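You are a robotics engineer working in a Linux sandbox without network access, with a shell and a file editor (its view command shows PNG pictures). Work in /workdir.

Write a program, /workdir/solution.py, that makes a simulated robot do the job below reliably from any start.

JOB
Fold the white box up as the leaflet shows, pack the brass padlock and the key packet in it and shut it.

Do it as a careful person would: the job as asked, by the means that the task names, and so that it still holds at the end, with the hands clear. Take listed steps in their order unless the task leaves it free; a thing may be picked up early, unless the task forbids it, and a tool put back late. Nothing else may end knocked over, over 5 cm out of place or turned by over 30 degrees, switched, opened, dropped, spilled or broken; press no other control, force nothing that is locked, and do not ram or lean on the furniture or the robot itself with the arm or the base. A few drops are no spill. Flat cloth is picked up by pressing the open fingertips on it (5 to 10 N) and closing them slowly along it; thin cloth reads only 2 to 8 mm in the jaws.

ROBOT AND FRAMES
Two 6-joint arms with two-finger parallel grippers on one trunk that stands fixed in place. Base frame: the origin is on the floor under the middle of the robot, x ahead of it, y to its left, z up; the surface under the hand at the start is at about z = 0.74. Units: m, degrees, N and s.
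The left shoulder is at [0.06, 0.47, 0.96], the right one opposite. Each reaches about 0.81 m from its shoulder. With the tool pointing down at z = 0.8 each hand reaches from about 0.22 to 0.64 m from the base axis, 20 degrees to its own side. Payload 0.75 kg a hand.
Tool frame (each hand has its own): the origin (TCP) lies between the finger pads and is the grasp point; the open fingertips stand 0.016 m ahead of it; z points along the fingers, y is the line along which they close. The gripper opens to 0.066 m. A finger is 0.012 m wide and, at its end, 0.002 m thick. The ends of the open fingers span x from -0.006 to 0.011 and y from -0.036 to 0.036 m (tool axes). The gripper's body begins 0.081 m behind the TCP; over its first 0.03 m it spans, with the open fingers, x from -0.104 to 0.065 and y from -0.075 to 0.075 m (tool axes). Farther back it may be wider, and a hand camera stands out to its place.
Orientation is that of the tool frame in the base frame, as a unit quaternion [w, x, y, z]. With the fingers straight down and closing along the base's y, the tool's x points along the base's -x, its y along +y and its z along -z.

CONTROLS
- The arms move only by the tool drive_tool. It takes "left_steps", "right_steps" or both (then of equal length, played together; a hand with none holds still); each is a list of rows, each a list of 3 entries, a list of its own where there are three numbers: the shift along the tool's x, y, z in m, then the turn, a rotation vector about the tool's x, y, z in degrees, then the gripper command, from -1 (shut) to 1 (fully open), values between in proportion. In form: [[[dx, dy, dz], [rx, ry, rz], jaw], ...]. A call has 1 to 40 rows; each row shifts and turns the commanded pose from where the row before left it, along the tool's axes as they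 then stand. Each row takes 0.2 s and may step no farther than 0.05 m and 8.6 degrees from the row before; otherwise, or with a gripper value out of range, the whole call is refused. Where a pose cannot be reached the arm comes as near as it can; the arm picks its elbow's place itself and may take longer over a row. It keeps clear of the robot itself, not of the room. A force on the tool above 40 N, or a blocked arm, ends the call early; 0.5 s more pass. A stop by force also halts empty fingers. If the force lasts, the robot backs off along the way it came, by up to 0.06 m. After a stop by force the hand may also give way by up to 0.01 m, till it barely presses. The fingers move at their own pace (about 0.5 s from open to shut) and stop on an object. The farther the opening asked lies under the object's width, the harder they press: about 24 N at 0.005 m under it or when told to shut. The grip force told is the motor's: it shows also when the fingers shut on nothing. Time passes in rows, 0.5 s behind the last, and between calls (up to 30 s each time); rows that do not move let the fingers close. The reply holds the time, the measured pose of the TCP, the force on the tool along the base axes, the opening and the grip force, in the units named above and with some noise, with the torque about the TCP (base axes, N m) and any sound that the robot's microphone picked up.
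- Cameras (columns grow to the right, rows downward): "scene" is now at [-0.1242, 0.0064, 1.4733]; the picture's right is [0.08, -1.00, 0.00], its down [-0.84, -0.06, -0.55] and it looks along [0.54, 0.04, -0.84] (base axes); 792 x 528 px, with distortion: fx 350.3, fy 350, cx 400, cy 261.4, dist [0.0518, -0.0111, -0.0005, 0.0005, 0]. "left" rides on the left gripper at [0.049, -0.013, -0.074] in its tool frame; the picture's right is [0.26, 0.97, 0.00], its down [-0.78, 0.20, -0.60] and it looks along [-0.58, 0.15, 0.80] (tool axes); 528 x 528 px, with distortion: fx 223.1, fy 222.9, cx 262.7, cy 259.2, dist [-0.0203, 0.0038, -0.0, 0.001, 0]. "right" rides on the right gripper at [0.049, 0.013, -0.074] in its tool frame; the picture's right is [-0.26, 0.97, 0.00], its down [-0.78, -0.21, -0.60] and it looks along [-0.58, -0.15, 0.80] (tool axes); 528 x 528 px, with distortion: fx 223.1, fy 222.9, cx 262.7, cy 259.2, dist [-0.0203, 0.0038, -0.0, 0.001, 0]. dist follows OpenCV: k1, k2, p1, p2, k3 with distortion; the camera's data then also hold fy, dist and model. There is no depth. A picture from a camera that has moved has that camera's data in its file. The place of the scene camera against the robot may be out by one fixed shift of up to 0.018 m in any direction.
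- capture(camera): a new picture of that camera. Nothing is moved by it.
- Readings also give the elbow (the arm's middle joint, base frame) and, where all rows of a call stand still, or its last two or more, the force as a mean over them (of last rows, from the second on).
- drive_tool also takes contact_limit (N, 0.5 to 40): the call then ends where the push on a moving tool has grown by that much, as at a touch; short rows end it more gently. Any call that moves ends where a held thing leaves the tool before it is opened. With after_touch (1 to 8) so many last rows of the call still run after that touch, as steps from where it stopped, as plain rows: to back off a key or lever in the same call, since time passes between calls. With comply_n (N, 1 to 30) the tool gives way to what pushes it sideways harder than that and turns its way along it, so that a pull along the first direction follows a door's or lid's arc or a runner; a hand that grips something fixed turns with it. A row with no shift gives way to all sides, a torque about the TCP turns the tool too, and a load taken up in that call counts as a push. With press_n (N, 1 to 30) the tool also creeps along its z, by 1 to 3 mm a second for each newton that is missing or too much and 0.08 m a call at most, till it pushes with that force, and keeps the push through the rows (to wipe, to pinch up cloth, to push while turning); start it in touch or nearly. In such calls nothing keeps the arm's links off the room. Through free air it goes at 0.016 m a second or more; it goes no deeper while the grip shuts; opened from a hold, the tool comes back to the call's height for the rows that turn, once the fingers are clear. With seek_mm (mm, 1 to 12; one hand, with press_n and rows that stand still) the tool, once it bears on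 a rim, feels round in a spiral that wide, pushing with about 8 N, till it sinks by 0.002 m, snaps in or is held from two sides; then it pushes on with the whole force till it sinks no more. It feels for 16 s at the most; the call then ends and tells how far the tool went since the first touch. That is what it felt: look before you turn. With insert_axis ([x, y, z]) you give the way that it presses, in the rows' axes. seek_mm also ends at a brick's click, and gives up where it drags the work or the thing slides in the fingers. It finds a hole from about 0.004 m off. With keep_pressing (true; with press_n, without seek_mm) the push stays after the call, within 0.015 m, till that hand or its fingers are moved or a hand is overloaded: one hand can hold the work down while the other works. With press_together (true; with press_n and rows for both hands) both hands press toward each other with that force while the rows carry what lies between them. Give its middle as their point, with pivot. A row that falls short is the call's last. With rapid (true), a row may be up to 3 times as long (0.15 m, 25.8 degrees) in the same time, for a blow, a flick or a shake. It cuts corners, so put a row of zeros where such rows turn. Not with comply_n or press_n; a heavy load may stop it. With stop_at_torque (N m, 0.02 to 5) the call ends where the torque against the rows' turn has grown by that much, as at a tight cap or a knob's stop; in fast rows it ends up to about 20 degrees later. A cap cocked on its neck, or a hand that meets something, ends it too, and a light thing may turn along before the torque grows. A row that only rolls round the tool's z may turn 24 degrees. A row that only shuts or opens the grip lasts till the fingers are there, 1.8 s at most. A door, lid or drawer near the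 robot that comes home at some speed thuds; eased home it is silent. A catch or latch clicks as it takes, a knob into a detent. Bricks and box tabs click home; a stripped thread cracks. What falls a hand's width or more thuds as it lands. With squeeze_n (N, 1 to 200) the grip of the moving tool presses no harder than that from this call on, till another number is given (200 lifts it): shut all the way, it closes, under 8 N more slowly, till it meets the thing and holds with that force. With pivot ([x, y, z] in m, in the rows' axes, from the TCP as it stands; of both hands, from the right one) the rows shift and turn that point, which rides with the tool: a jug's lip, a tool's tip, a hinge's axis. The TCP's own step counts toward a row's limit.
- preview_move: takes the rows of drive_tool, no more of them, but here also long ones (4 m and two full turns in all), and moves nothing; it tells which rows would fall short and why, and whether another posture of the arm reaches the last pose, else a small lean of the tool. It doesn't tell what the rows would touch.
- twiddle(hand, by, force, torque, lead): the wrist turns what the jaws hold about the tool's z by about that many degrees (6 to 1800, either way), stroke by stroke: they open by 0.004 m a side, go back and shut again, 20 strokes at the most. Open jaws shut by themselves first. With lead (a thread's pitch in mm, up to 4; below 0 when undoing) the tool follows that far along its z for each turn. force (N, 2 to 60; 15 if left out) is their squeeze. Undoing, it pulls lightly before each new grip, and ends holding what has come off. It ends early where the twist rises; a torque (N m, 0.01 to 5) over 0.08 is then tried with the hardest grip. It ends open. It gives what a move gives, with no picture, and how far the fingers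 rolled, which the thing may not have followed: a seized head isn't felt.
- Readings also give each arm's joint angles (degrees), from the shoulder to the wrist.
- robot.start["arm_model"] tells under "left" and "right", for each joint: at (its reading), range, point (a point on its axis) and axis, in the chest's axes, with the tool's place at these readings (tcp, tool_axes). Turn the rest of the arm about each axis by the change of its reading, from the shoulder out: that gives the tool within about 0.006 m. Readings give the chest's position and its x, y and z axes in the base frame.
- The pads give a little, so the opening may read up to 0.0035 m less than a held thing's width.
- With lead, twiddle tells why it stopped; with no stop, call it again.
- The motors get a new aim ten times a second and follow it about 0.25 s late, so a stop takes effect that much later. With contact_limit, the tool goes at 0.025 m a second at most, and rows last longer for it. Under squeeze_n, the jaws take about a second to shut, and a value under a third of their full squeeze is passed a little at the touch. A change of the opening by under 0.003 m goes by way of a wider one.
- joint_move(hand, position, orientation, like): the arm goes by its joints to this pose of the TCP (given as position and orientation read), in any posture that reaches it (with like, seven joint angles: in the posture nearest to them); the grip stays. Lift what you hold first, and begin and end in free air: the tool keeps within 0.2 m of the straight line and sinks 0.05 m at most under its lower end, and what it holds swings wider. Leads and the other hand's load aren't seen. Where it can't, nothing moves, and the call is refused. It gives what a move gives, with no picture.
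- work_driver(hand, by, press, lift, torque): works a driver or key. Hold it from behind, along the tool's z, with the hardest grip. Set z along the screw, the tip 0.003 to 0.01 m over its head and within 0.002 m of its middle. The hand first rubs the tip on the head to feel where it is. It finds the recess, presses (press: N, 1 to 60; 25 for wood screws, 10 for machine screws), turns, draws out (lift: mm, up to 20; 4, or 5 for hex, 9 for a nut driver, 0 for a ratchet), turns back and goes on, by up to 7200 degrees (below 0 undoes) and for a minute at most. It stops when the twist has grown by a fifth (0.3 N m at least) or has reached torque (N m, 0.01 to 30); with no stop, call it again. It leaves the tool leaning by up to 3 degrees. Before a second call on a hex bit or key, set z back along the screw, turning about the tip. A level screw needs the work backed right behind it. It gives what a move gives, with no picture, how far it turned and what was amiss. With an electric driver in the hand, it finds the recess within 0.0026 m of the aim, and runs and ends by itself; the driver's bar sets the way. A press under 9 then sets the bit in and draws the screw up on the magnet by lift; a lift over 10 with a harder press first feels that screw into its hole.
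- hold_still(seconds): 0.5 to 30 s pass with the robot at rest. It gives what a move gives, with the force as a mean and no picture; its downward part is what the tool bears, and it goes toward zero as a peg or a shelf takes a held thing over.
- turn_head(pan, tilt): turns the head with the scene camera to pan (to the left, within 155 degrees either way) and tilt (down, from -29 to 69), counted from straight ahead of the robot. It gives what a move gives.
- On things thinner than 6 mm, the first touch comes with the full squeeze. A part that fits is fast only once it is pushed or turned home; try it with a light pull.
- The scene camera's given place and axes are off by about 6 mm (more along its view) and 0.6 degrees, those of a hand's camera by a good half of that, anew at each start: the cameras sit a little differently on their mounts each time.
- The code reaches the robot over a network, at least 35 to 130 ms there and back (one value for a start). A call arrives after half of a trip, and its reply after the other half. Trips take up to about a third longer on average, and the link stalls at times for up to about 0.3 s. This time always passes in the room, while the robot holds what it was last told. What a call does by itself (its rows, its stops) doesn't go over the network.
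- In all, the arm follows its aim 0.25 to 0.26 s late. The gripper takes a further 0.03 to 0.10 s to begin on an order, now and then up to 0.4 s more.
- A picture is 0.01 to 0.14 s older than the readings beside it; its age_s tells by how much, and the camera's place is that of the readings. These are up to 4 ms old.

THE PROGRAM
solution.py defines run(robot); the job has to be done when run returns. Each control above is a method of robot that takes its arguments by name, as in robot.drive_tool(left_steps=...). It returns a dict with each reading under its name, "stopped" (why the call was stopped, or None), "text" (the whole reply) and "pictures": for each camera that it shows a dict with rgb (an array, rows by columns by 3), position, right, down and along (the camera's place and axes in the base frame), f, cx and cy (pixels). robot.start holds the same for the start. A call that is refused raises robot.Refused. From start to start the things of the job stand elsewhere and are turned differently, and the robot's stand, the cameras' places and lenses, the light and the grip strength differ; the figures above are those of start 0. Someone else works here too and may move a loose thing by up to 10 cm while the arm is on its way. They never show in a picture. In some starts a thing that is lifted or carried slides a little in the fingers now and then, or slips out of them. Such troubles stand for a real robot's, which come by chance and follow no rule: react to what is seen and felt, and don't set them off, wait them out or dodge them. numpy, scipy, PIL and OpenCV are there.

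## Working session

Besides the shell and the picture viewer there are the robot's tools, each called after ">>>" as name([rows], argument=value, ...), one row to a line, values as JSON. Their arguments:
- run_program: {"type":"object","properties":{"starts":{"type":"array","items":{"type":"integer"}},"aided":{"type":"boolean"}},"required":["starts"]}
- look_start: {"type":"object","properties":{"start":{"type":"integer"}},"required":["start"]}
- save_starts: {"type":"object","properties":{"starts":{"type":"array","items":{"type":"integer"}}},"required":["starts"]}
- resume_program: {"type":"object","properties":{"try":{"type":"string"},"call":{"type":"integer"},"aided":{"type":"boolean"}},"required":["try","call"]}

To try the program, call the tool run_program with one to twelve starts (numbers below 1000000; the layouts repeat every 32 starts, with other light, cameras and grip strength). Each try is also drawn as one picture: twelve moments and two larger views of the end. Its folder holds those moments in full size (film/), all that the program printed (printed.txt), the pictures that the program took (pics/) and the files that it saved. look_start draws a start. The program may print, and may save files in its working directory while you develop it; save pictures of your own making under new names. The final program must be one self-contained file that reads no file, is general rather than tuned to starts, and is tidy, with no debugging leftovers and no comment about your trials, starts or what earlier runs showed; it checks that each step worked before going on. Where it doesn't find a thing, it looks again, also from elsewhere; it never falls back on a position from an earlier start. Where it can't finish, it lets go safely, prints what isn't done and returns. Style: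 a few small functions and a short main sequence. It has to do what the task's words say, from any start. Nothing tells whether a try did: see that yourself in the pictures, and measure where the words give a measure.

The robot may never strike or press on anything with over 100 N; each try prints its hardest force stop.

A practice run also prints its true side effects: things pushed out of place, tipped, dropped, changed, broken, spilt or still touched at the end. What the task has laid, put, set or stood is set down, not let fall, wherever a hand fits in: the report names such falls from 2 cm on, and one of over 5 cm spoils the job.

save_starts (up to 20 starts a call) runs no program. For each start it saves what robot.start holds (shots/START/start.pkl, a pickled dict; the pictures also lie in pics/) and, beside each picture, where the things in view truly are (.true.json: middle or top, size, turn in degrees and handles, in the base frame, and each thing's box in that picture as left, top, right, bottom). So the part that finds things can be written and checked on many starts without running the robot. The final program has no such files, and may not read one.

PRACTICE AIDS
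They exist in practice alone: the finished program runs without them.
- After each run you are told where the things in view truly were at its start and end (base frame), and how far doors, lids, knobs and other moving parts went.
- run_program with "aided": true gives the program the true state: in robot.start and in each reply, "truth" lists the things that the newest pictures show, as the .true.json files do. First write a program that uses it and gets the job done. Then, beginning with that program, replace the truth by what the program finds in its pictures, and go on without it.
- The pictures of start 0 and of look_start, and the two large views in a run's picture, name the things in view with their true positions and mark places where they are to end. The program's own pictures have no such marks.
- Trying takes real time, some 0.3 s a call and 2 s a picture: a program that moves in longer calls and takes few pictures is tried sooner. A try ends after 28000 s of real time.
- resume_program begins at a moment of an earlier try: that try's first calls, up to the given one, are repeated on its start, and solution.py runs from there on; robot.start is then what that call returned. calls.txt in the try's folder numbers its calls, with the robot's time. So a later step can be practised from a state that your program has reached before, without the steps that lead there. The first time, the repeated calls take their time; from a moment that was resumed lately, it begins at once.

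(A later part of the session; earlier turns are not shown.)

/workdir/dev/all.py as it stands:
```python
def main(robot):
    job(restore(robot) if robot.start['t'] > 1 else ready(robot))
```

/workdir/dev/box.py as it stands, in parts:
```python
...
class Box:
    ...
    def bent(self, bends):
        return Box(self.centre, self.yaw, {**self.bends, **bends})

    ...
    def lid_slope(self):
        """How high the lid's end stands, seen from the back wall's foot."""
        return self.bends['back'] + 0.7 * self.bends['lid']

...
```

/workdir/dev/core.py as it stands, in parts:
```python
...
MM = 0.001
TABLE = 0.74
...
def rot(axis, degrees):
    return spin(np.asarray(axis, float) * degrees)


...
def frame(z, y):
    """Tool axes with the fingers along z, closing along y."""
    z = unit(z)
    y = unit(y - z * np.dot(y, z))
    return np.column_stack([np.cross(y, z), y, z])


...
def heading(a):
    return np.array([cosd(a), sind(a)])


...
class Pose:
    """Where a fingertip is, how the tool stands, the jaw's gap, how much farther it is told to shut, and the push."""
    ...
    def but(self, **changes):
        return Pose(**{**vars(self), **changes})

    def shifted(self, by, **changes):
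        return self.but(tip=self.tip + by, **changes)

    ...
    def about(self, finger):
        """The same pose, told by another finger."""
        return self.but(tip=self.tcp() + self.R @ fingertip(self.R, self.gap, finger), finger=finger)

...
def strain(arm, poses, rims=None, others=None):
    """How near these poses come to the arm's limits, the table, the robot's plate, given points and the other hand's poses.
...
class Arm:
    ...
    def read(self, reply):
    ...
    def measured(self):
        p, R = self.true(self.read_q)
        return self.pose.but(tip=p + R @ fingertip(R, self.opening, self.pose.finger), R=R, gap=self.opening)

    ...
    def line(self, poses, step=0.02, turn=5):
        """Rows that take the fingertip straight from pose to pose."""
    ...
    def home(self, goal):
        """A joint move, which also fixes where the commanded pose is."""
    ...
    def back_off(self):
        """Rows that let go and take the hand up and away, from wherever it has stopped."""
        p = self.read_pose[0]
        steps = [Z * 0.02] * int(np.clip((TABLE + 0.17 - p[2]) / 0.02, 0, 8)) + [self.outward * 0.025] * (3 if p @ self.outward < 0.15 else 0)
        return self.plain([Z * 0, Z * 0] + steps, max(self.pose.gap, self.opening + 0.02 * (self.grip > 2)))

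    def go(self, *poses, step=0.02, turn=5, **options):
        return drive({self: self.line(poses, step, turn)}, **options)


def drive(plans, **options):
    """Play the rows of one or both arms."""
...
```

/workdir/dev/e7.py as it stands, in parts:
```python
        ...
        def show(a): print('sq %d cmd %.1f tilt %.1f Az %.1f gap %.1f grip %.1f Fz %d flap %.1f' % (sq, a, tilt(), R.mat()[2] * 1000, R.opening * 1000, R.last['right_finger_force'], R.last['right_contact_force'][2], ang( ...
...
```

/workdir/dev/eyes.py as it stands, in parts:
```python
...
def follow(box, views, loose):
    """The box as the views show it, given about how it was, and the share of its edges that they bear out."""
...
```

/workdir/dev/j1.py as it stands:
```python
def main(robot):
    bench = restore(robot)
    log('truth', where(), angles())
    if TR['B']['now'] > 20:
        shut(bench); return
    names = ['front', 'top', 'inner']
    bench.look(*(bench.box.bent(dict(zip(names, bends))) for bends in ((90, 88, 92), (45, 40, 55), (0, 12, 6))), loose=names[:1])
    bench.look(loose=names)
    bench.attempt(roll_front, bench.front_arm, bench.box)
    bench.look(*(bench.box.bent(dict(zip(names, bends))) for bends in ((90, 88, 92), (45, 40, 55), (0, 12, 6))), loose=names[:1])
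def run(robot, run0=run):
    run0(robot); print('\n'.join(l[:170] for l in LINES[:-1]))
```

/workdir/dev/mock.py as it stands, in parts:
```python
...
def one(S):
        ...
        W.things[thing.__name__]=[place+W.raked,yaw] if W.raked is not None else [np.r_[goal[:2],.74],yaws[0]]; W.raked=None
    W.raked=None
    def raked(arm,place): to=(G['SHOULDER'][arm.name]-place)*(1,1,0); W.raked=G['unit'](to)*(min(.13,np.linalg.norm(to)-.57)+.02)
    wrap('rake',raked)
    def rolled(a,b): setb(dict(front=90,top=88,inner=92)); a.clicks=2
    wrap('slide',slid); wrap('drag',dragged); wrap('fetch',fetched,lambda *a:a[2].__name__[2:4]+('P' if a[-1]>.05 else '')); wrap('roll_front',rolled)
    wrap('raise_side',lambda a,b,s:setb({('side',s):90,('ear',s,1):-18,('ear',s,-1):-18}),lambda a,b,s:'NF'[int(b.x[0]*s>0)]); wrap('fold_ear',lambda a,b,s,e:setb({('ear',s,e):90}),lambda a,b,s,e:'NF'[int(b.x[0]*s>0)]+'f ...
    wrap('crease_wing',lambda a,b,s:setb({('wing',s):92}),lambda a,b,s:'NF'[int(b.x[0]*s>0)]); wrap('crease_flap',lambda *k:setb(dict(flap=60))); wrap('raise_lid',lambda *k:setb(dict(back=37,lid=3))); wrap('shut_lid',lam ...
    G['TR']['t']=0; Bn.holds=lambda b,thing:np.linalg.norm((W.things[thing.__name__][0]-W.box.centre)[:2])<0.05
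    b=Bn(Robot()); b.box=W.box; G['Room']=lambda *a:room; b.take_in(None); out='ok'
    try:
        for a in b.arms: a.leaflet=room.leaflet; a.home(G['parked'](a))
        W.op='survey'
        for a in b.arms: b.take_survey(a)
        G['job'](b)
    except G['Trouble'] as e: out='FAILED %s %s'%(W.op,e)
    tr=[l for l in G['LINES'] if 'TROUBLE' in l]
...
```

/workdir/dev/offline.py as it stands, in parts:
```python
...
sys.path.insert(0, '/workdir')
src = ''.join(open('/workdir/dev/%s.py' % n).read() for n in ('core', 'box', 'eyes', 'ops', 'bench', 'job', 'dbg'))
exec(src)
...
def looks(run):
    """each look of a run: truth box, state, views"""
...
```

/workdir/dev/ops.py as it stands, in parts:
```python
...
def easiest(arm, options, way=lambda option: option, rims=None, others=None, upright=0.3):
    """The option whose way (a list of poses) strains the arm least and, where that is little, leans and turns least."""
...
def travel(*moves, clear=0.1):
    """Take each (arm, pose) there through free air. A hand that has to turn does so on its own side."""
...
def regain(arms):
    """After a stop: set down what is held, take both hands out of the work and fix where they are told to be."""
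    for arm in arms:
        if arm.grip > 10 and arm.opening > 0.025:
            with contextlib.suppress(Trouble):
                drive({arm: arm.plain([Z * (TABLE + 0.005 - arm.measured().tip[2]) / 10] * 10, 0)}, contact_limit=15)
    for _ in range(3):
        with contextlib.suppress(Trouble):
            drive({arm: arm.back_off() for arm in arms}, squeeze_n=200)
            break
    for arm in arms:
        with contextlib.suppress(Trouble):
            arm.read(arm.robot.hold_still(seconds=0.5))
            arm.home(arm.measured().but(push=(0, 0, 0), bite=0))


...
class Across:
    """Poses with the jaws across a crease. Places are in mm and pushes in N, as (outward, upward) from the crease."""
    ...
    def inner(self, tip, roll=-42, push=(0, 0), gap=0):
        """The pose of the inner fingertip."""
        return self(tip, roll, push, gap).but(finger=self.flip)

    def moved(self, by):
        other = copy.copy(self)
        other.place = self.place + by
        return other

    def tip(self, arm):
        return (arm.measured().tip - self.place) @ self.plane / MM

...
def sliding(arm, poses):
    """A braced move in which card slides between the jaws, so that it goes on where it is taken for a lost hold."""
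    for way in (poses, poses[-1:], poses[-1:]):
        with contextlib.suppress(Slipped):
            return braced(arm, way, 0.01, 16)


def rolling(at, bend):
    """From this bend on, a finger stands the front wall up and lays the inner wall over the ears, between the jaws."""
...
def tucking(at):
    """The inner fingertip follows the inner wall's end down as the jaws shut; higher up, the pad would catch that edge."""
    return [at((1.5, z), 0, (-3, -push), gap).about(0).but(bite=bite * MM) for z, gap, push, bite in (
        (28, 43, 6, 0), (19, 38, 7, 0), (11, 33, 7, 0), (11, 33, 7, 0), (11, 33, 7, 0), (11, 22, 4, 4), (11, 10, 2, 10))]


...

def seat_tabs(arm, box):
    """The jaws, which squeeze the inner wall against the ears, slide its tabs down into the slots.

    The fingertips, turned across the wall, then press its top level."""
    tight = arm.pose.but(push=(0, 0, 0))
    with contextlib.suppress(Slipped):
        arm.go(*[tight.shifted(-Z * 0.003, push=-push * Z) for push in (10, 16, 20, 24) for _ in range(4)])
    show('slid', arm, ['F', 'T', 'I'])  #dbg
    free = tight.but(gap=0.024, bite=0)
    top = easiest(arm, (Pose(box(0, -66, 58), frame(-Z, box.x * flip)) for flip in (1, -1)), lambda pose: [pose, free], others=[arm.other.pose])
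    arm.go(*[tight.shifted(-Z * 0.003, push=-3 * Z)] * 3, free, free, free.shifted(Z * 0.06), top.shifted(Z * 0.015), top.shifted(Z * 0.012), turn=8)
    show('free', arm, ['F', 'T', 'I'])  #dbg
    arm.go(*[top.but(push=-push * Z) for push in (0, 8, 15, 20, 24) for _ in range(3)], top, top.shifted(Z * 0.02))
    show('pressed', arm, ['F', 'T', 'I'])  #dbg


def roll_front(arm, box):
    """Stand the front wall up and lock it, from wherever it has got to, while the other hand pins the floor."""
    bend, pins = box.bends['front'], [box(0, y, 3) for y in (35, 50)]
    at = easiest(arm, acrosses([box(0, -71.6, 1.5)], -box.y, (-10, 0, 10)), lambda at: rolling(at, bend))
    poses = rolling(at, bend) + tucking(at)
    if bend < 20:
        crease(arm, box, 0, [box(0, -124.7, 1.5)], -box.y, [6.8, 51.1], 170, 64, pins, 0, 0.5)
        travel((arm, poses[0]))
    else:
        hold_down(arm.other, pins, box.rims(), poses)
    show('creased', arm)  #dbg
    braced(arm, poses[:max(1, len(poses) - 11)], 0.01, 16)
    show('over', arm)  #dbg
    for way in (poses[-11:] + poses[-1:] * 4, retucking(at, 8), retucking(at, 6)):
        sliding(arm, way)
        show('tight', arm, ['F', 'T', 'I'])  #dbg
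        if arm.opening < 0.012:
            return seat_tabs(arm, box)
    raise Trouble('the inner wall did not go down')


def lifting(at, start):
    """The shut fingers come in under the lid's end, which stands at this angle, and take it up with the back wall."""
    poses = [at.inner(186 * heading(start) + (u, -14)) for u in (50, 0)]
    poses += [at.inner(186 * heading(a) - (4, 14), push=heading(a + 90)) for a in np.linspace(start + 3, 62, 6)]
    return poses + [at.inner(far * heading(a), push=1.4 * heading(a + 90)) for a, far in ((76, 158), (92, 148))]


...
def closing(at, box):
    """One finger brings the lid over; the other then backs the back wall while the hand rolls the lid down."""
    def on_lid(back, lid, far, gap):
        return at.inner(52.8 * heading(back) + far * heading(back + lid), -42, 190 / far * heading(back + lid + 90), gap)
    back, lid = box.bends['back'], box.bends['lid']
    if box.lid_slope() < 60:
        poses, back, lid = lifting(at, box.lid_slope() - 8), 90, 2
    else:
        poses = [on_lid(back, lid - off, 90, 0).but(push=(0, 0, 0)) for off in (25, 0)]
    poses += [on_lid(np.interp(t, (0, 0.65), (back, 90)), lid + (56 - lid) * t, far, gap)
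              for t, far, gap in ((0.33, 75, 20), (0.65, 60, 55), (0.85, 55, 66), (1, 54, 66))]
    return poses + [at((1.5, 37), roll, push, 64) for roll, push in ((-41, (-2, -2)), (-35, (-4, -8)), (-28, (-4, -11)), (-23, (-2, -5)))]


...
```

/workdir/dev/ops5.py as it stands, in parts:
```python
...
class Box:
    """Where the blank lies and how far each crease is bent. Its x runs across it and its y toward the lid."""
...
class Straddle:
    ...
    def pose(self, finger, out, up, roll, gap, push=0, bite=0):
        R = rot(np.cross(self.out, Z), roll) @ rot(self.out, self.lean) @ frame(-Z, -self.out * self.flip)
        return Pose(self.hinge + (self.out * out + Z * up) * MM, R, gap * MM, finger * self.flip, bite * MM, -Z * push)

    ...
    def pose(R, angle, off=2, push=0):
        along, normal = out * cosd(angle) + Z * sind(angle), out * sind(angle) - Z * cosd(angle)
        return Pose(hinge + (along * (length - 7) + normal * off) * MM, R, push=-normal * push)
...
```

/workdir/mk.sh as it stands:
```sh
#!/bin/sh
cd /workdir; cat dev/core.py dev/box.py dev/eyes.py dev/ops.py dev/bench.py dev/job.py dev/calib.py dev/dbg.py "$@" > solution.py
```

```bash
cd /workdir; python3 - <<'E'
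import sys; sys.path.insert(0,'/workdir/dev'); from sub import sub
sub('ops.py','''    with contextlib.suppress(Slipped):
        arm.go(*[tight.shifted(-Z * 0.003, push=-push * Z) for push in (10, 16, 20, 24) for _ in range(4)])
    show('slid', arm, ['F', 'T', 'I'])  #dbg
''','''    for regrip in range(3):
        with contextlib.suppress(Slipped):
            if regrip:
                loose, tight = arm.measured().but(gap=0.015, bite=0, push=(0, 0, 0)), tight.shifted(Z * (TABLE + 0.024 - tight.tip[2]))
                arm.go(loose, loose, loose.but(tip=tight.tip), *[tight] * 4, step=0.007)
                show('regripped', arm, ['F', 'T', 'I'])  #dbg
            arm.go(*[tight.shifted(-Z * 0.003, push=-push * Z) for push in (10, 16, 20, 24) for _ in range(4)])
        show('slid', arm, ['F', 'T', 'I'])  #dbg
        if arm.clicks or arm.measured().tip[2] > TABLE + 0.007:
            break
''')
sub('ops.py','''    """The jaws, which squeeze the inner wall against the ears, slide its tabs down into the slots.
''','''    """The jaws, which squeeze the inner wall against the ears, slide its tabs down into the slots; from the floor they take a higher grip.
''')
sub('ops.py','''    """One finger brings the lid over; the other then backs the back wall while the hand rolls the lid down."""
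    def on_lid(back, lid, far, gap):
        return at.inner(52.8 * heading(back) + far * heading(back + lid), -42, 190 / far * heading(back + lid + 90), gap)
    back, lid = box.bends['back'], box.bends['lid']
    if box.lid_slope() < 60:
        poses, back, lid = lifting(at, box.lid_slope() - 8), 90, 2
    else:
        poses = [on_lid(back, lid - off, 90, 0).but(push=(0, 0, 0)) for off in (25, 0)]
    poses += [on_lid(np.interp(t, (0, 0.65), (back, 90)), lid + (56 - lid) * t, far, gap)
              for t, far, gap in ((0.33, 75, 20), (0.65, 60, 55), (0.85, 55, 66), (1, 54, 66))]
''','''    """One finger brings the lid over; the other then backs the back wall while the hand rolls the lid down.

    A lid that has been over before stands upright on a leaning back wall, and the open jaws come at both from behind."""
    if box.lid_slope() < 60:
        poses = lifting(at, box.lid_slope() - 8) + [at.inner((0, 52.8) + far * heading(a), -42, 190 / far * heading(a + 90), gap)
                                                    for a, far, gap in ((110, 75, 20), (127, 60, 55), (138, 55, 66), (146, 54, 66))]
    else:
        poses = [at((u, z), -46, (-push, 0), 64) for u, z, push in ((115, 32, 0), (80, 32, 1), (40, 34, 3), (15, 37, 4), (2, 39, 4))]
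''')
E
./mk.sh dev/j1.py; cat > tmp/t2.py <<'E'
exec(open('/workdir/dev/offline.py').read())
for run in sys.argv[1:]:
    for d, tb, views in list(looks(run))[1:]:
        V = views(); b0 = Box(*d['state']['box']); o = '%s B=%.0f lid=%.0f flap=%.0f |' % (run, tb.bends['back'], tb.bends['lid'], tb.bends['flap'])
        for g, loose in ((b0, ['flap']), (b0, ['back', 'lid', 'flap']), (b0.bent({'back': 48, 'lid': 46, 'flap': 58}), ['flap'])):
            s, b = follow(g, V, loose)
            o += ' %.2f (%.0f %.0f %.0f)' % (s, b.bends['back'], b.bends['lid'], b.bends['flap'])
        print(o)
E
OMP_NUM_THREADS=1 python3 tmp/t2.py 088_start72
```

```text
088_start72 B=47 lid=42 flap=62 | 0.86 (46 42 61) 0.86 (46 42 61) 0.87 (45 44 59)
088_start72 B=52 lid=53 flap=47 | 0.87 (48 58 40) 0.87 (50 56 42) 0.81 (52 48 54)
088_start72 B=52 lid=53 flap=47 | 0.83 (56 46 54) 0.83 (50 53 47) 0.84 (53 49 52)
088_start72 B=51 lid=52 flap=47 | 0.86 (56 45 54) 0.88 (50 54 43) 0.81 (50 47 56)
088_start72 B=52 lid=53 flap=47 | 0.85 (57 45 54) 0.86 (52 52 47) 0.84 (54 49 52)
088_start72 B=51 lid=52 flap=47 | 0.87 (56 45 54) 0.89 (50 55 43) 0.81 (50 47 57)
088_start72 B=52 lid=53 flap=47 | 0.84 (57 44 54) 0.85 (53 52 46) 0.83 (54 48 51)
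```

>>> resume_program(try="085_start129", call=239, aided=true)

```text
start 129: the program ran to its end; ended at 509 s after 29 calls; force stops 0; side effects: none; picture: runs/089_start129/film.png
truly, at the start (base frame, m): white box middle [0.422, -0.065, 0.741], turned 173.0 degrees; brass padlock middle [0.492, 0.198, 0.748], turned 16.0 degrees; white box inside top [0.422, -0.066, 0.743], turned 173.0 degrees; key packet middle [0.41, 0.216, 0.748], turned 3.0 degrees; white box right side middle [0.31, -0.051, 0.741], turned to -0.0 degrees (shut 90.0, open 0.0); white box right front ear middle [0.322, 0.046, 0.741], turned to -0.0 degrees (shut 90.0, open 0.0); white box right back ear middle [0.298, -0.148, 0.741], turned to 0.0 degrees (shut 90.0, open 0.0); white box inner wall middle [0.441, 0.092, 0.741], turned to -0.0 degrees (shut 90.0, open 0.0); white box wall top middle [0.438, 0.063, 0.741], turned to -0.0 degrees (shut 90.0, open 0.0); white box front wall middle [0.434, 0.033, 0.741], turned to -0.0 degrees (shut 90.0, open 0.0); white box back wall middle [0.41, -0.162, 0.741], turned to -0.0 degrees (shut 90.0, open 0.0); white box right lid wing middle [0.298, -0.245, 0.741], turned to 0.0 degrees (shut 90.0, open 0.0); white box lid middle [0.399, -0.254, 0.741], turned to 0.0 degrees (shut 90.0, open 0.0); white box left side middle [0.535, -0.078, 0.741], turned to -0.0 degrees (shut 90.0, open 0.0); white box left front ear middle [0.546, 0.019, 0.741], turned to -0.0 degrees (shut 90.0, open 0.0); white box left back ear middle [0.523, -0.175, 0.741], turned to 0.0 degrees (shut 90.0, open 0.0)
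truly, at the end (base frame, m): white box middle [0.382, -0.033, 0.742], turned 179.0 degrees; brass padlock middle [0.49, 0.277, 0.748], turned 91.0 degrees; white box inside top [0.382, -0.035, 0.743], turned 179.0 degrees; key packet middle [0.324, 0.277, 0.748], turned -1.0 degrees; white box inner wall middle [0.384, 0.056, 0.799], turned to 70.1 degrees (shut 90.0, open 0.0); white box left front ear middle [0.44, 0.036, 0.768], turned to 87.3 degrees (shut 90.0, open 0.0); white box left side middle [0.469, -0.034, 0.768], turned to 90.5 degrees (shut 90.0, open 0.0); white box wall top middle [0.384, 0.077, 0.782], turned to 33.6 degrees (shut 90.0, open 0.0); white box left back ear middle [0.438, -0.101, 0.768], turned to 91.6 degrees (shut 90.0, open 0.0); white box right front ear middle [0.326, 0.036, 0.768], turned to 89.3 degrees (shut 90.0, open 0.0); white box front wall middle [0.384, 0.058, 0.76], turned to 44.1 degrees (shut 90.0, open 0.0); white box right side middle [0.296, -0.032, 0.768], turned to 90.6 degrees (shut 90.0, open 0.0); white box lid middle [0.379, -0.224, 0.742], turned to -0.0 degrees (shut 90.0, open 0.0); white box right back ear middle [0.324, -0.099, 0.768], turned to 92.3 degrees (shut 90.0, open 0.0); white box lid flap middle [0.378, -0.313, 0.742], turned to 0.0 degrees (shut 90.0, open 0.0); white box left lid wing middle [0.481, -0.229, 0.742], turned to 0.0 degrees (shut 90.0, open 0.0)
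truly, parts that move: white box right side turns from 90 (shut) to 0 (open) degrees: -0 at the start, -0 to 90.6 on the way, 90.6 at the end; white box right front ear turns from 90 (shut) to 0 (open) degrees: -0 at the start, -0 to 90.1 on the way, 89.3 at the end; white box right back ear turns from 90 (shut) to 0 (open) degrees: 0 at the start, 0 to 92.4 on the way, 92.3 at the end; white box inner wall turns from 90 (shut) to 0 (open) degrees: -0 at the start, -0 to 121.4 on the way, 70.1 at the end; white box wall top turns from 90 (shut) to 0 (open) degrees: -0 at the start, -0 to 60.2 on the way, 33.6 at the end; white box front wall turns from 90 (shut) to 0 (open) degrees: -0 at the start, -0 to 90.5 on the way, 44.1 at the end; white box back wall turns from 90 (shut) to 0 (open) degrees: -0 at the start, -0 to 0.7 on the way, 0.3 at the end; white box right lid wing turns from 90 (shut) to 0 (open) degrees: 0 at the start, 0 to 0 on the way, 0 at the end
END t508 box 382 -33 179  R=91 L=90 rf=89 lf=87 rb=92 lb=92 F=44 T=34 I=70
look#7 0.73 t459 box 383 -33 179  d[ 0 -1] 0.3 R=90(-0) L=90(-0) rf=88(+4) lf=88(+4) rb=92(+1) lb=92(+0) F=43(-47) T=33(-6) I=68(-82) 
truth t459 box 383 -33 179  R=90 L=90 rf=88 lf=88 rb=92 lb=92 F=43 T=33 I=68
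look#11 0.96 t461 box 383 -33 179  d[ 0 -1] 0.3 T=33(+8) I=68(-13) 
look#15 0.91 t465 box 383 -33 179  d[ 0 -1] 0.3 T=33(+38) I=68(-37) 
  creased t474 box 383 -33 179  - l e[1 1 1] r[0 0 0] F[ 1 -1  4] g65.9/0
  over t477 box 384 -32 179  rf=90 lf=90 F=90 l e[-2 -1  2] r[0 0 0] F[-8 13  7] g66.0/0
  tight  F=90.5 T=58.0 I=121.4 l e[-2  1 -7] r[0 0 0] F[ 13 -18 -14] g8.1/26
  slid t486 box 384 -31 179  F=90.5 T=60.2 I=119.3 l e[-2  1 -5] r[0 0 0] F[-1  1 19] g8.1/26
  regripped t489 box 384 -31 179 tilt1 F=90.5 T=58.0 I=121.4 l e[-3  2 -6] r[0 0 0] F[ 1 -2 -4] g8.0/25
  slid t493 box 385 -31 179  F=90.5 T=60.0 I=119.5 l e[-3  2 -5] r[0 1 0] F[ 0 -2 23] g8.0/26
  free  F=52.0 T=33.7 I=70.2 l e[0 0 2] r[0 0 0] F[ 0 -1  4] g0.0/20
  pressed  F=44.0 T=33.6 I=70.8 l e[-1  2  1] r[0 0 0] F[ 1 -1 -7] g0.0/20
look#29 0.95 t508 box 382 -33 179  d[ 0 -1] 0.3 T=34(+7) I=70(-15)
```

>>> resume_program(try="086_start72", call=339, aided=true)

```text
start 72: the program ran to its end; ended at 725 s after 44 calls; force stops 0; side effects: none; picture: runs/090_start72/film.png
truly, at the start (base frame, m): white box middle [0.342, 0.023, 0.741], turned -151.0 degrees; brass padlock middle [0.309, 0.299, 0.748], turned 152.0 degrees; white box inside top [0.343, 0.021, 0.743], turned -151.0 degrees; key packet middle [0.438, 0.278, 0.748], turned -91.0 degrees; white box right side middle [0.244, -0.033, 0.741], turned to -0.0 degrees (shut 90.0, open 0.0); lever key middle [0.315, 0.627, 0.781], turned -90.0 degrees; white box right front ear middle [0.196, 0.052, 0.741], turned to -0.0 degrees (shut 90.0, open 0.0); white box front wall middle [0.294, 0.108, 0.741], turned to -0.0 degrees (shut 90.0, open 0.0); white box right back ear middle [0.292, -0.118, 0.741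], turned to 0.0 degrees (shut 90.0, open 0.0); white box back wall middle [0.391, -0.063, 0.741], turned to -0.0 degrees (shut 90.0, open 0.0); white box wall top middle [0.28, 0.134, 0.741], turned to -0.0 degrees (shut 90.0, open 0.0); white box inner wall middle [0.265, 0.16, 0.741], turned to -0.0 degrees (shut 90.0, open 0.0); white box left side middle [0.441, 0.078, 0.741], turned to -0.0 degrees (shut 90.0, open 0.0); white box left front ear middle [0.393, 0.163, 0.741], turned to -0.0 degrees (shut 90.0, open 0.0); cover screw middle [0.313, 0.657, 0.765], turned 90.0 degrees; white box left back ear middle [0.489, -0.007, 0.741], turned to 0.0 degrees (shut 90.0, open 0.0)
truly, at the end (base frame, m): white box wall top middle [0.39, 0.106, 0.794], turned to 94.5 degrees (shut 90.0, open 0.0); white box front wall middle [0.39, 0.109, 0.768], turned to 89.5 degrees (shut 90.0, open 0.0); white box lid flap middle [0.39, 0.097, 0.77], turned to 86.5 degrees (shut 90.0, open 0.0); white box inner wall middle [0.39, 0.102, 0.768], turned to 84.7 degrees (shut 90.0, open 0.0); white box lid middle [0.391, 0.03, 0.793], turned to 93.2 degrees (shut 90.0, open 0.0); white box left side middle [0.477, 0.039, 0.768], turned to 91.3 degrees (shut 90.0, open 0.0); white box right lid wing middle [0.31, 0.032, 0.773], turned to 93.5 degrees (shut 90.0, open 0.0); white box right side middle [0.305, 0.036, 0.768], turned to 90.6 degrees (shut 90.0, open 0.0); white box back wall middle [0.392, -0.036, 0.768], turned to 87.7 degrees (shut 90.0, open 0.0); leaflet middle [0.689, -0.069, 0.873], turned -90.0 degrees
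truly, parts that move: white box right side turns from 90 (shut) to 0 (open) degrees: -0 at the start, -0 to 91 on the way, 90.6 at the end; white box right front ear turns from 90 (shut) to 0 (open) degrees: -0 at the start, -0 to -0 on the way, -0 at the end; white box front wall turns from 90 (shut) to 0 (open) degrees: -0 at the start, -0 to 89.7 on the way, 89.5 at the end; white box right back ear turns from 90 (shut) to 0 (open) degrees: 0 at the start, 0 to 90.6 on the way, 89.5 at the end; white box back wall turns from 90 (shut) to 0 (open) degrees: -0 at the start, -0 to 90.5 on the way, 87.7 at the end; white box wall top turns from 90 (shut) to 0 (open) degrees: -0 at the start, -0 to 94.9 on the way, 94.5 at the end; white box inner wall turns from 90 (shut) to 0 (open) degrees: -0 at the start, -0 to 84.7 on the way, 84.7 at the end; white box left side turns from 90 (shut) to 0 (open) degrees: -0 at the start, -0 to 91.3 on the way, 91.3 at the end
END t724 box 391 37 181  R=91 L=91 rb=90 lb=90 F=90 T=94 I=85 B=88 lid=93 rw=94 lw=96 flap=86
look#7 0.68 t653 box 392 44 181  d[0 2] -0.1 R=91(-1) L=91(-0) rb=90(+4) lb=90(+2) F=90(+1) T=95(-9) I=84(+7) B=47(+52) lid=42(+36) flap=62(+23) rw=94(-2) lw=96(-1) 
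truth t653 box 392 44 181  R=91 L=91 rb=90 lb=90 F=90 T=95 I=84 B=47 lid=42 rw=94 lw=96 flap=62
shut
  pressed t665 box 392 44 181  - l e[-3  2 -4] r[0 0 0] F[-4  4  2] g0.0/23
look#16 0.87 t670 box 392 44 181  d[0 2] -0.1 T=95(-9) I=84(+7) 
shut
look#24 0.86 t686 box 389 33 181  d[0 1] 0.6 T=95(-8) I=84(+7) r0.92[ 0.9  0.5  0.  -1.  -0.2 -5.1  0.9]
  over t694 box 389 33 181  B=90 lid=54 r e[-4  1  0] r[0 0 0] F[ -9 -12   6] g66.0/0
  backed  lid=62 r e[-2  0 -1] r[0 0 0] F[-6 -7  5] g66.0/0
  pushed t702 box 394 37 181  lid=56 flap=94 l e[ 0  6 -4] r[1 0 0] F[-8 13 -2] g0.1/26
  tucked  B=88 lid=78 flap=108 r e[ 0 -3 -1] r[ 0  0 -1] F[ -7 -14  12] g66.0/0
  tucked  - r e[ 0 -3 -1] r[ 0  0 -1] F[ -7 -14  12] g66.0/0
  tucked  - r e[ 0 -3 -1] r[ 0  0 -1] F[ -7 -14  12] g66.0/0
  away t706 box 391 37 181  lid=88 flap=91 r e[ 0 -3 -1] r[ 0  0 -1] F[ -7 -14  12] g66.0/0
  down  - r e[-5 -2 -5] r[0 1 0] F[ -8 -10   3] g66.0/0
  pressed  lid=93 flap=87 l e[-2  0 -1] r[0 0 0] F[-2  2  4] g0.1/26
look#44 0.95 t724 box 391 37 181  d[0 2] 0.0 T=94(-8) I=85(+7) B=88(-3) lid=93(-0) flap=86(-26) 
  holds padlock [0.13, 0.13, 0.14]
  holds packet [0.13, 0.18, 0.11]
```

```bash
cd /workdir; python3 - <<'E'
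import re
s=open('/workdir/dev/ops.py').read()
a=s.index('def seat_tabs'); b=s.index('def roll_front')
s=s[:a]+'''def seat_tabs(arm, box):
    """The jaws, which squeeze the inner wall against the ears, slide it down while the other hand presses its top: the tabs go home."""
    tight, other = arm.pose.but(push=(0, 0, 0)), arm.other
    wall = box.moved([*box.y[:2] * ((arm.measured().about(0).tip - box(0, -68)) @ box.y) / MM, 0])
    top = easiest(other, (Pose(wall(far * side, -67, 58), rot(box.x, -back) @ rot(box.y, lean * side) @ frame(-Z, box.x * flip))
                          for side in (1, -1) for flip in (1, -1) for far, lean in ((72, 15), (66, 25), (60, 35)) for back in (0, 10, 20)),
                  lambda pose: [pose.but(push=-24 * Z)], others=[tight])
    travel((other, top.shifted(Z * 0.015)))
    other.go(top, top.but(push=-3 * Z), step=0.006)
    pushes = np.repeat([8, 15, 20, 24], 4)
    with contextlib.suppress(Slipped):
        drive({arm: arm.line([tight.shifted(-Z * 0.003, push=-push * Z) for push in pushes]),
               other: other.line([top.but(push=-push * Z) for push in pushes])})
    show('slid', arm, ['F', 'T', 'I']); show('', other, ['F', 'T', 'I'])  #dbg
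    free = tight.but(gap=0.024, bite=0)
    with contextlib.suppress(Slipped):
        drive({arm: arm.line([tight] * 2 + [free] * 8), other: other.line([top.but(push=-22 * Z)] * 10)})
    show('pressed', other, ['F', 'T', 'I'])  #dbg
    drive({arm: arm.line([free, free.shifted(Z * 0.06)]), other: other.line([top, top.shifted(Z * 0.06)])})


'''+s[b:]
open('/workdir/dev/ops.py','w').write(s)
E
./mk.sh dev/all.py; sed -i "s/Bn.holds=lambda b,thing:np.linalg.norm/Bn.holds=lambda b,thing:W.box.bends['lid']<60 and np.linalg.norm/" dev/mock.py; time OMP_NUM_THREADS=1 python3 dev/mock.py | cut -c1-200; ./mk.sh dev/j1.py
```

```text
 0 ok t611 roll_front hands -5; after roll_front hands 4 
 1 ok t606 fold_earNf l plate 4; roll_front hands -6 
 2 ok t606 roll_front hands -5; after roll_front hands 4 
 3 ok t648 roll_front l reach 0; roll_front hands -6; after roll_front l reach 0 
 4 ok t613 roll_front hands -5; after roll_front hands 4 
 5 ok t619 roll_front hands -5; after roll_front hands 4 
 6 ok t631 survey l joint5 -1; raise_sideF r reach -13; raise_sideF r joint2 -0; fold_earFb l reach -2; after fold_earFb l reach -2; roll_front hands -5; after roll_front hands 4; crease_wingN l joint
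 7 ok t598 roll_front hands -5; after roll_front hands 4 
 8 ok t592 roll_front hands -5; after roll_front hands 4 
 9 ok t625 roll_front hands -5; after roll_front hands 4 
10 ok t650 fold_earFf r leaflet 2; roll_front l reach 0; roll_front hands -6; after roll_front l reach 0 
11 ok t627 roll_front hands -5; after roll_front hands 4 
12 ok t603 raise_sideF r leaflet 2; roll_front hands -5; after roll_front hands 4 
13 ok t613 roll_front hands -5; after roll_front hands 4 
14 ok t618 roll_front hands -5; after roll_front hands 4 
15 ok t611 roll_front hands -5; after roll_front hands 4 
16 ok t595 roll_front hands -5; after roll_front hands 4 
17 ok t632 rake l leaflet -16; rake l reach -3; roll_front hands -5; after roll_front hands 4 
18 ok t618 roll_front hands -5; after roll_front hands 4 
19 ok t611 fetchdl l joint5 -9; roll_front hands -5; after roll_front hands 4 
20 ok t595 roll_front hands -5; after roll_front hands 4 
21 ok t606 roll_front hands -5; after roll_front hands 4 
22 ok t618 roll_front hands -5; after roll_front hands 4 
23 ok t605 roll_front hands -5; after roll_front hands 4 
24 ok t629 roll_front hands -6 
25 ok t616 roll_front hands -5; after roll_front hands 4 
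26 ok t598 roll_front hands -5; after roll_front hands 4 
27 ok t626 roll_front hands -5; after roll_front hands 4 
28 ok t612 raise_sideN l reach -4; roll_front hands -5; after roll_front hands 4 
29 ok t607 roll_front hands -5; after roll_front hands 4 
30 ok t626 roll_front hands -5; after roll_front hands 4 
31 ok t602 roll_front hands -5; after roll_front hands 4 
real	0m58.944s
user	1m55.315s
sys	0m0.330s
```

>>> resume_program(try="085_start129", call=239, aided=true)

```text
start 129: the program ran to its end; ended at 500 s after 30 calls; force stops 0; side effects: none; picture: runs/091_start129/film.png
truly, at the start (base frame, m): white box middle [0.422, -0.065, 0.741], turned 173.0 degrees; brass padlock middle [0.492, 0.198, 0.748], turned 16.0 degrees; white box inside top [0.422, -0.066, 0.743], turned 173.0 degrees; key packet middle [0.41, 0.216, 0.748], turned 3.0 degrees; white box right side middle [0.31, -0.051, 0.741], turned to -0.0 degrees (shut 90.0, open 0.0); white box right front ear middle [0.322, 0.046, 0.741], turned to -0.0 degrees (shut 90.0, open 0.0); white box right back ear middle [0.298, -0.148, 0.741], turned to 0.0 degrees (shut 90.0, open 0.0); white box inner wall middle [0.441, 0.092, 0.741], turned to -0.0 degrees (shut 90.0, open 0.0); white box wall top middle [0.438, 0.063, 0.741], turned to -0.0 degrees (shut 90.0, open 0.0); white box front wall middle [0.434, 0.033, 0.741], turned to -0.0 degrees (shut 90.0, open 0.0); white box back wall middle [0.41, -0.162, 0.741], turned to -0.0 degrees (shut 90.0, open 0.0); white box right lid wing middle [0.298, -0.245, 0.741], turned to 0.0 degrees (shut 90.0, open 0.0); white box lid middle [0.399, -0.254, 0.741], turned to 0.0 degrees (shut 90.0, open 0.0); white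 box left side middle [0.535, -0.078, 0.741], turned to -0.0 degrees (shut 90.0, open 0.0); white box left front ear middle [0.546, 0.019, 0.741], turned to -0.0 degrees (shut 90.0, open 0.0); white box left back ear middle [0.523, -0.175, 0.741], turned to 0.0 degrees (shut 90.0, open 0.0)
truly, at the end (base frame, m): white box middle [0.373, 0.074, 0.742], turned 174.0 degrees; brass padlock middle [0.49, 0.277, 0.748], turned 91.0 degrees; white box inside top [0.373, 0.072, 0.743], turned 174.0 degrees; key packet middle [0.324, 0.277, 0.748], turned -1.0 degrees; white box left back ear middle [0.423, 0.001, 0.768], turned to 91.0 degrees (shut 90.0, open 0.0); white box right back ear middle [0.31, 0.013, 0.768], turned to 91.8 degrees (shut 90.0, open 0.0); white box back wall middle [0.363, -0.024, 0.742], turned to -0.4 degrees (shut 90.0, open 0.0); white box left side middle [0.459, 0.065, 0.768], turned to 90.0 degrees (shut 90.0, open 0.0); white box lid flap middle [0.345, -0.204, 0.742], turned to 1.4 degrees (shut 90.0, open 0.0); white box lid middle [0.354, -0.116, 0.741], turned to 0.3 degrees (shut 90.0, open 0.0); white box inner wall middle [0.381, 0.155, 0.801], turned to 69.7 degrees (shut 90.0, open 0.0); white box right side middle [0.287, 0.083, 0.768], turned to 90.4 degrees (shut 90.0, open 0.0); white box left lid wing middle [0.455, -0.13, 0.742], turned to 0.1 degrees (shut 90.0, open 0.0); white box left front ear middle [0.437, 0.136, 0.768], turned to 89.1 degrees (shut 90.0, open 0.0); white box right front ear middle [0.323, 0.148, 0.768], turned to 89.2 degrees (shut 90.0, open 0.0); white box wall top middle [0.384, 0.178, 0.787], turned to 32.6 degrees (shut 90.0, open 0.0)
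truly, parts that move: white box right side turns from 90 (shut) to 0 (open) degrees: -0 at the start, -0 to 90.4 on the way, 90.4 at the end; white box right front ear turns from 90 (shut) to 0 (open) degrees: -0 at the start, -0 to 90.2 on the way, 89.2 at the end; white box right back ear turns from 90 (shut) to 0 (open) degrees: 0 at the start, 0 to 92.4 on the way, 91.8 at the end; white box inner wall turns from 90 (shut) to 0 (open) degrees: -0 at the start, -0 to 121.1 on the way, 69.7 at the end; white box wall top turns from 90 (shut) to 0 (open) degrees: -0 at the start, -0 to 59.4 on the way, 32.6 at the end; white box front wall turns from 90 (shut) to 0 (open) degrees: -0 at the start, -0 to 90.5 on the way, 87.9 at the end; white box back wall turns from 90 (shut) to 0 (open) degrees: -0 at the start, -0.9 to 0.6 on the way, -0.4 at the end; white box right lid wing turns from 90 (shut) to 0 (open) degrees: 0 at the start, 0 to 0.1 on the way, 0.1 at the end
END t499 box 373 74 174  R=90 L=90 rf=89 lf=89 rb=92 lb=91 F=88 T=33 I=70 flap=1
look#7 0.73 t459 box 383 -33 179  d[ 0 -1] 0.3 R=90(-0) L=90(-0) rf=88(+4) lf=88(+4) rb=92(+1) lb=92(+0) F=43(-47) T=33(-6) I=68(-82) 
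truth t459 box 383 -33 179  R=90 L=90 rf=88 lf=88 rb=92 lb=92 F=43 T=33 I=68
look#11 0.95 t461 box 383 -33 179  d[ 0 -1] 0.3 T=33(+8) I=68(-13) 
look#15 0.92 t465 box 383 -33 179  d[ 0 -1] 0.2 T=33(+39) I=68(-37) 
  creased t474 box 384 -33 179  - l e[1 1 0] r[0 0 0] F[0 0 4] g65.9/0
  over t477 box 384 -32 179  rf=90 lf=90 F=90 l e[-2 -1  2] r[0 0 0] F[-8 12  7] g66.0/0
  tight  F=90.5 T=58.3 I=121.1 l e[-1  1 -6] r[0 0 0] F[  9 -12 -13] g8.1/25
  ! 487.6 right hand out of reach, approached as far as the arm can: row 26 (row 26: the arm would meet the other arm; s
  TROUBLE roll_front the arms were stopped: out of reach t488 box 378 -37 178 tilt1 T=59 I=120
look#30 0.91 t499 box 373 74 174  d[-1 -2] 0.4 F=88(-39) T=33(+8) I=70(-14) r1.31[ 0.   0.1  0.  -1.5  0.7 -7.4  1.3]
```

```bash
cd /workdir; cat > tmp/t3.py <<'E'
exec(open('/workdir/dev/offline.py').read())
def arm(name):
    a = Arm.__new__(Arm); a.name, a.unreached, a.leaflet = name, [], None; return a
L, R = arm('left'), arm('right')
for bx, by in ((0.38, -0.03), (0.41, -0.025), (0.45, -0.025), (0.40, 0.02)):
  box = Box((bx, by), 180)     # box.x points to the robot
  for off in (0, 25, 40):
    best = []
    for flip in (1, -1):
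      for lean in (-10, 0, 10):
        at = Across(box(-off, -71.6, 1.5), -box.y, flip, lean); tight = tucking(at)[-1]
        s0 = strain(L, rolling(at, 0) + [tight])
        for far, ln, back, f2 in itertools.product((60, 72), (10, 20, 30, 40), (0, 10, 20, 30), (1, -1)):
            p = Pose(box(far, -67, 58), rot(box.x, -back) @ rot(box.y, ln) @ frame(-Z, box.x * f2), push=-24 * Z)
            best.append((max(s0, strain(R, [p], None, [tight])), s0, flip, lean, far, ln, back, f2, strain.parts.round(1).tolist()))
    best.sort(key=lambda b: b[0] + 0.002 * b[6]); b = best[0]
    print(bx, by, 'off', off, '%.2f front %.2f' % b[:2], b[2:])
E
python3 tmp/t3.py; grep -o "right hand out of reach.*" runs/091_start129/log.txt | cut -c1-200
```

```text
0.38 -0.03 off 0 0.86 front 0.86 (-1, 10, 72, 30, 0, 1, [0.6, 0.1, 0.0, -1.7, 0.8, 0.7])
0.38 -0.03 off 25 0.82 front 0.82 (-1, 0, 60, 30, 0, 1, [0.6, 0.1, 0.0, -1.7, 0.5, 0.7])
0.38 -0.03 off 40 0.72 front 0.72 (-1, -10, 60, 30, 0, 1, [0.6, 0.1, 0.0, -1.7, 0.5, 0.7])
0.41 -0.025 off 0 0.82 front 0.82 (-1, 0, 72, 40, 0, 1, [0.6, 0.2, 0.0, -1.5, 0.6, 0.8])
0.41 -0.025 off 25 0.77 front 0.77 (-1, -10, 72, 30, 0, 1, [0.7, 0.2, 0.0, -1.7, 0.1, 0.7])
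0.41 -0.025 off 40 0.86 front 0.86 (-1, -10, 60, 30, 0, 1, [0.7, 0.2, 0.0, -1.7, -0.2, 0.7])
0.45 -0.025 off 0 0.94 front 0.86 (-1, -10, 72, 40, 30, -1, [-0.0, 0.4, 0.0, -1.1, 0.4, 0.9])
0.45 -0.025 off 25 1.01 front 1.01 (-1, -10, 60, 30, 0, 1, [0.8, 0.4, 0.0, -1.7, -0.7, 1.0])
0.45 -0.025 off 40 1.10 front 1.10 (-1, -10, 60, 20, 0, 1, [1.0, 0.5, 0.0, -1.8, -1.5, 1.1])
0.4 0.02 off 0 0.66 front 0.65 (-1, 10, 72, 30, 20, 1, [0.5, 0.1, 0.0, -1.7, 0.3, 0.7])
0.4 0.02 off 25 0.60 front 0.60 (-1, 0, 60, 40, 20, 1, [0.5, 0.2, 0.0, -1.5, 0.6, 0.5])
0.4 0.02 off 40 0.54 front 0.54 (-1, -10, 72, 30, 20, 1, [0.5, 0.1, 0.0, -1.7, 0.3, 0.4])
right hand out of reach, approached as far as the arm can: row 26 (row 26: the arm would meet the other arm; s
```

```bash
cd /workdir; python3 - <<'E'
import sys; sys.path.insert(0,'/workdir/dev'); from sub import sub
s=open('/workdir/dev/ops.py').read()
a=s.index('def seat_tabs'); b=s.index('def roll_front')
s=s[:a]+'''def on_wall(box):
    """Poses in which the shut fingertips lie across the front wall's top, at its near end."""
    near = -np.sign(box.x[0])
    return [Pose(box(72 * near, -67, 58), rot(box.x, -back) @ rot(box.y, lean * near) @ frame(-Z, box.x * flip))
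            for lean in (30, 35, 40) for back in (0, 10, 20, 30) for flip in (1, -1)]


def seat_tabs(arm, box):
    """The jaws, which squeeze the inner wall against the ears, slide it down while the other hand presses its top: the tabs go home."""
    tight, other = arm.pose.but(push=(0, 0, 0)), arm.other
    box = box.moved([*box.y[:2] * ((arm.measured().tip - box(0, -68)) @ box.y) / MM, 0])
    top = easiest(other, on_wall(box), lambda pose: [pose.but(push=-24 * Z)], others=[tight], upright=0.1)
    travel((other, top.shifted(Z * 0.015)))
    other.go(top, top.but(push=-3 * Z), step=0.006)
    pushes = np.repeat([8, 15, 20, 24], 4)
    with contextlib.suppress(Slipped):
        drive({arm: arm.line([tight.shifted(-Z * 0.003, push=-push * Z) for push in pushes]),
               other: other.line([top.but(push=-push * Z) for push in pushes])})
    show('slid', arm, ['F', 'T', 'I']); show('', other, ['F', 'T', 'I'])  #dbg
    free = tight.but(gap=0.024, bite=0)
    drive({arm: arm.line([tight] * 2 + [free] * 8), other: other.line([top.but(push=-22 * Z)] * 10)})
    show('pressed', other, ['F', 'T', 'I'])  #dbg
    drive({arm: arm.line([free.shifted(Z * 0.06 + X * 0.025)]), other: other.line([top.but(push=-5 * Z)])})
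    other.go(top, top.shifted(Z * 0.03 - X * 0.01))


'''+s[b:]
open('/workdir/dev/ops.py','w').write(s)
sub('ops.py',"(-10, 0, 10)), lambda at: rolling(at, bend))","(-10, 0, 10)), lambda at: rolling(at, bend) + tucking(at), others=on_wall(box)[8:9])")
sub('ops.py','''    for _ in range(3):
        with contextlib.suppress(Trouble):
            drive({arm: arm.back_off() for arm in arms}, squeeze_n=200)
            break
''','''    for arm in sorted(arms, key=lambda arm: -arm.opening):
        for _ in range(3):
            with contextlib.suppress(Trouble):
                drive({arm: arm.back_off()}, squeeze_n=200)
                break
''')
sub('ops.py','take both hands out of the work and fix','take the hands out of the work, the one that pins it last, and fix')
E
./mk.sh dev/all.py; OMP_NUM_THREADS=1 python3 dev/mock.py | cut -c1-200 | grep -E "front|FAIL|TROU"; ./mk.sh dev/j1.py
```

```text
 1 ok t607 fold_earNf l plate 4; roll_front r plate 4 
 6 ok t631 survey l joint5 -1; raise_sideF r reach -13; raise_sideF r joint2 -0; fold_earFb l reach -2; after fold_earFb l reach -2; roll_front l reach -11; after roll_front l reach -15; crease_wingN 
```

```bash
cd /workdir; sed -i 's/others=on_wall(box)\[8:9\])/others=on_wall(box)[-1:])/' dev/ops.py; ./mk.sh dev/all.py; OMP_NUM_THREADS=1 python3 dev/mock.py | tr ';' '\n' | grep -E "^ ?[0-9]+ (ok|FAIL)|front|TROU" | grep -B1 -E "front|FAIL|TROU" | cut -c1-100; ./mk.sh dev/j1.py
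```

```text
 1 ok t607 fold_earNf l plate 4
 roll_front r plate 4 
```

>>> resume_program(try="085_start129", call=239, aided=true)

```text
start 129: the program ran to its end; ended at 505 s after 31 calls; force stops 0; side effects: none; picture: runs/092_start129/film.png
truly, at the start (base frame, m): white box middle [0.422, -0.065, 0.741], turned 173.0 degrees; brass padlock middle [0.492, 0.198, 0.748], turned 16.0 degrees; white box inside top [0.422, -0.066, 0.743], turned 173.0 degrees; key packet middle [0.41, 0.216, 0.748], turned 3.0 degrees; white box right side middle [0.31, -0.051, 0.741], turned to -0.0 degrees (shut 90.0, open 0.0); white box right front ear middle [0.322, 0.046, 0.741], turned to -0.0 degrees (shut 90.0, open 0.0); white box right back ear middle [0.298, -0.148, 0.741], turned to 0.0 degrees (shut 90.0, open 0.0); white box inner wall middle [0.441, 0.092, 0.741], turned to -0.0 degrees (shut 90.0, open 0.0); white box wall top middle [0.438, 0.063, 0.741], turned to -0.0 degrees (shut 90.0, open 0.0); white box front wall middle [0.434, 0.033, 0.741], turned to -0.0 degrees (shut 90.0, open 0.0); white box back wall middle [0.41, -0.162, 0.741], turned to -0.0 degrees (shut 90.0, open 0.0); white box right lid wing middle [0.298, -0.245, 0.741], turned to 0.0 degrees (shut 90.0, open 0.0); white box lid middle [0.399, -0.254, 0.741], turned to 0.0 degrees (shut 90.0, open 0.0); white box left side middle [0.535, -0.078, 0.741], turned to -0.0 degrees (shut 90.0, open 0.0); white box left front ear middle [0.546, 0.019, 0.741], turned to -0.0 degrees (shut 90.0, open 0.0); white box left back ear middle [0.523, -0.175, 0.741], turned to 0.0 degrees (shut 90.0, open 0.0)
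truly, at the end (base frame, m): white box middle [0.391, -0.051, 0.741], turned -174.0 degrees; brass padlock middle [0.49, 0.277, 0.748], turned 91.0 degrees; white box inside top [0.391, -0.053, 0.743], turned -174.0 degrees; key packet middle [0.324, 0.277, 0.748], turned -1.0 degrees; white box inner wall middle [0.382, 0.029, 0.801], turned to 69.3 degrees (shut 90.0, open 0.0); white box wall top middle [0.38, 0.053, 0.787], turned to 34.3 degrees (shut 90.0, open 0.0); white box left front ear middle [0.44, 0.022, 0.768], turned to 90.2 degrees (shut 90.0, open 0.0); white box front wall middle [0.381, 0.036, 0.763], turned to 52.0 degrees (shut 90.0, open 0.0); white box right front ear middle [0.327, 0.01, 0.768], turned to 90.2 degrees (shut 90.0, open 0.0); white box left side middle [0.476, -0.042, 0.768], turned to 90.2 degrees (shut 90.0, open 0.0); white box lid middle [0.41, -0.242, 0.742], turned to -0.0 degrees (shut 90.0, open 0.0); white box right side middle [0.305, -0.06, 0.768], turned to 90.4 degrees (shut 90.0, open 0.0); white box left back ear middle [0.454, -0.113, 0.768], turned to 91.4 degrees (shut 90.0, open 0.0); white box right back ear middle [0.341, -0.124, 0.768], turned to 92.2 degrees (shut 90.0, open 0.0); white box lid flap middle [0.42, -0.33, 0.742], turned to 0.0 degrees (shut 90.0, open 0.0); white box right lid wing middle [0.309, -0.255, 0.742], turned to 0.7 degrees (shut 90.0, open 0.0)
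truly, parts that move: white box right side turns from 90 (shut) to 0 (open) degrees: -0 at the start, -0 to 90.4 on the way, 90.4 at the end; white box right front ear turns from 90 (shut) to 0 (open) degrees: -0 at the start, -0 to 90.2 on the way, 90.2 at the end; white box right back ear turns from 90 (shut) to 0 (open) degrees: 0 at the start, 0 to 92.4 on the way, 92.2 at the end; white box inner wall turns from 90 (shut) to 0 (open) degrees: -0 at the start, -0 to 121.1 on the way, 69.3 at the end; white box wall top turns from 90 (shut) to 0 (open) degrees: -0 at the start, -0 to 60.8 on the way, 34.3 at the end; white box front wall turns from 90 (shut) to 0 (open) degrees: -0 at the start, -0 to 90.5 on the way, 52 at the end; white box back wall turns from 90 (shut) to 0 (open) degrees: -0 at the start, -1 to 0.7 on the way, 0 at the end; white box right lid wing turns from 90 (shut) to 0 (open) degrees: 0 at the start, 0 to 0.7 on the way, 0.7 at the end
END t505 box 391 -51 186  R=90 L=90 rf=90 lf=90 rb=92 lb=91 F=52 T=34 I=69
look#7 0.73 t459 box 383 -33 179  d[-1  0] 0.3 R=90(-0) L=90(-0) rf=88(+4) lf=88(+4) rb=92(+1) lb=92(+0) F=43(-47) T=33(-6) I=68(-82) 
truth t459 box 383 -33 179  R=90 L=90 rf=88 lf=88 rb=92 lb=92 F=43 T=33 I=68
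look#11 0.95 t461 box 383 -33 179  d[ 0 -1] 0.3 T=33(+8) I=68(-13) 
look#15 0.92 t465 box 383 -33 179  d[ 0 -1] 0.3 T=33(+39) I=68(-37) 
  creased t473 box 383 -33 179  - l e[1 1 0] r[0 0 0] F[1 1 4] g65.9/0
  over t477 box 384 -33 179  rf=90 lf=90 F=90 l e[-2 -1  2] r[0 0 0] F[-10  12   5] g66.0/0
  tight t482 box 384 -32 179  F=90.5 T=58.3 I=121.1 l e[ 0  1 -7] r[0 0 0] F[ 14 -19 -12] g8.4/26
  slid t494 box 382 -33 182  F=90.5 T=60.8 I=118.7 l e[-5  0 -6] r[0 0 1] F[  7 -12  22] g8.3/26
    F=90.5 T=60.8 I=118.7 r e[-7  1 -5] r[0 1 1] F[ 2  7 20] g0.0/18
  pressed t498 box 384 -30 183  F=90.5 T=56.6 I=113.5 r e[-7  1 -5] r[0 1 1] F[ 1  4 20] g0.0/18
look#31 0.92 t505 box 391 -51 186  d[-1 -1] 0.3 F=52(-1) T=34(+6) I=69(-14)
```

```bash
cd /workdir; python3 - <<'E'
import sys; sys.path.insert(0,'/workdir/dev'); from sub import sub
sub('ops.py',"Pose(box(72 * near, -67, 58), rot","Pose(box(72 * near, -60, 57), rot")
sub('ops.py',"for back in (0, 10, 20, 30) for flip in (1, -1)]","for back in (5, 15, 25) for flip in (1, -1)]")
E
./mk.sh dev/j1.py
```

```text
(no output)
```

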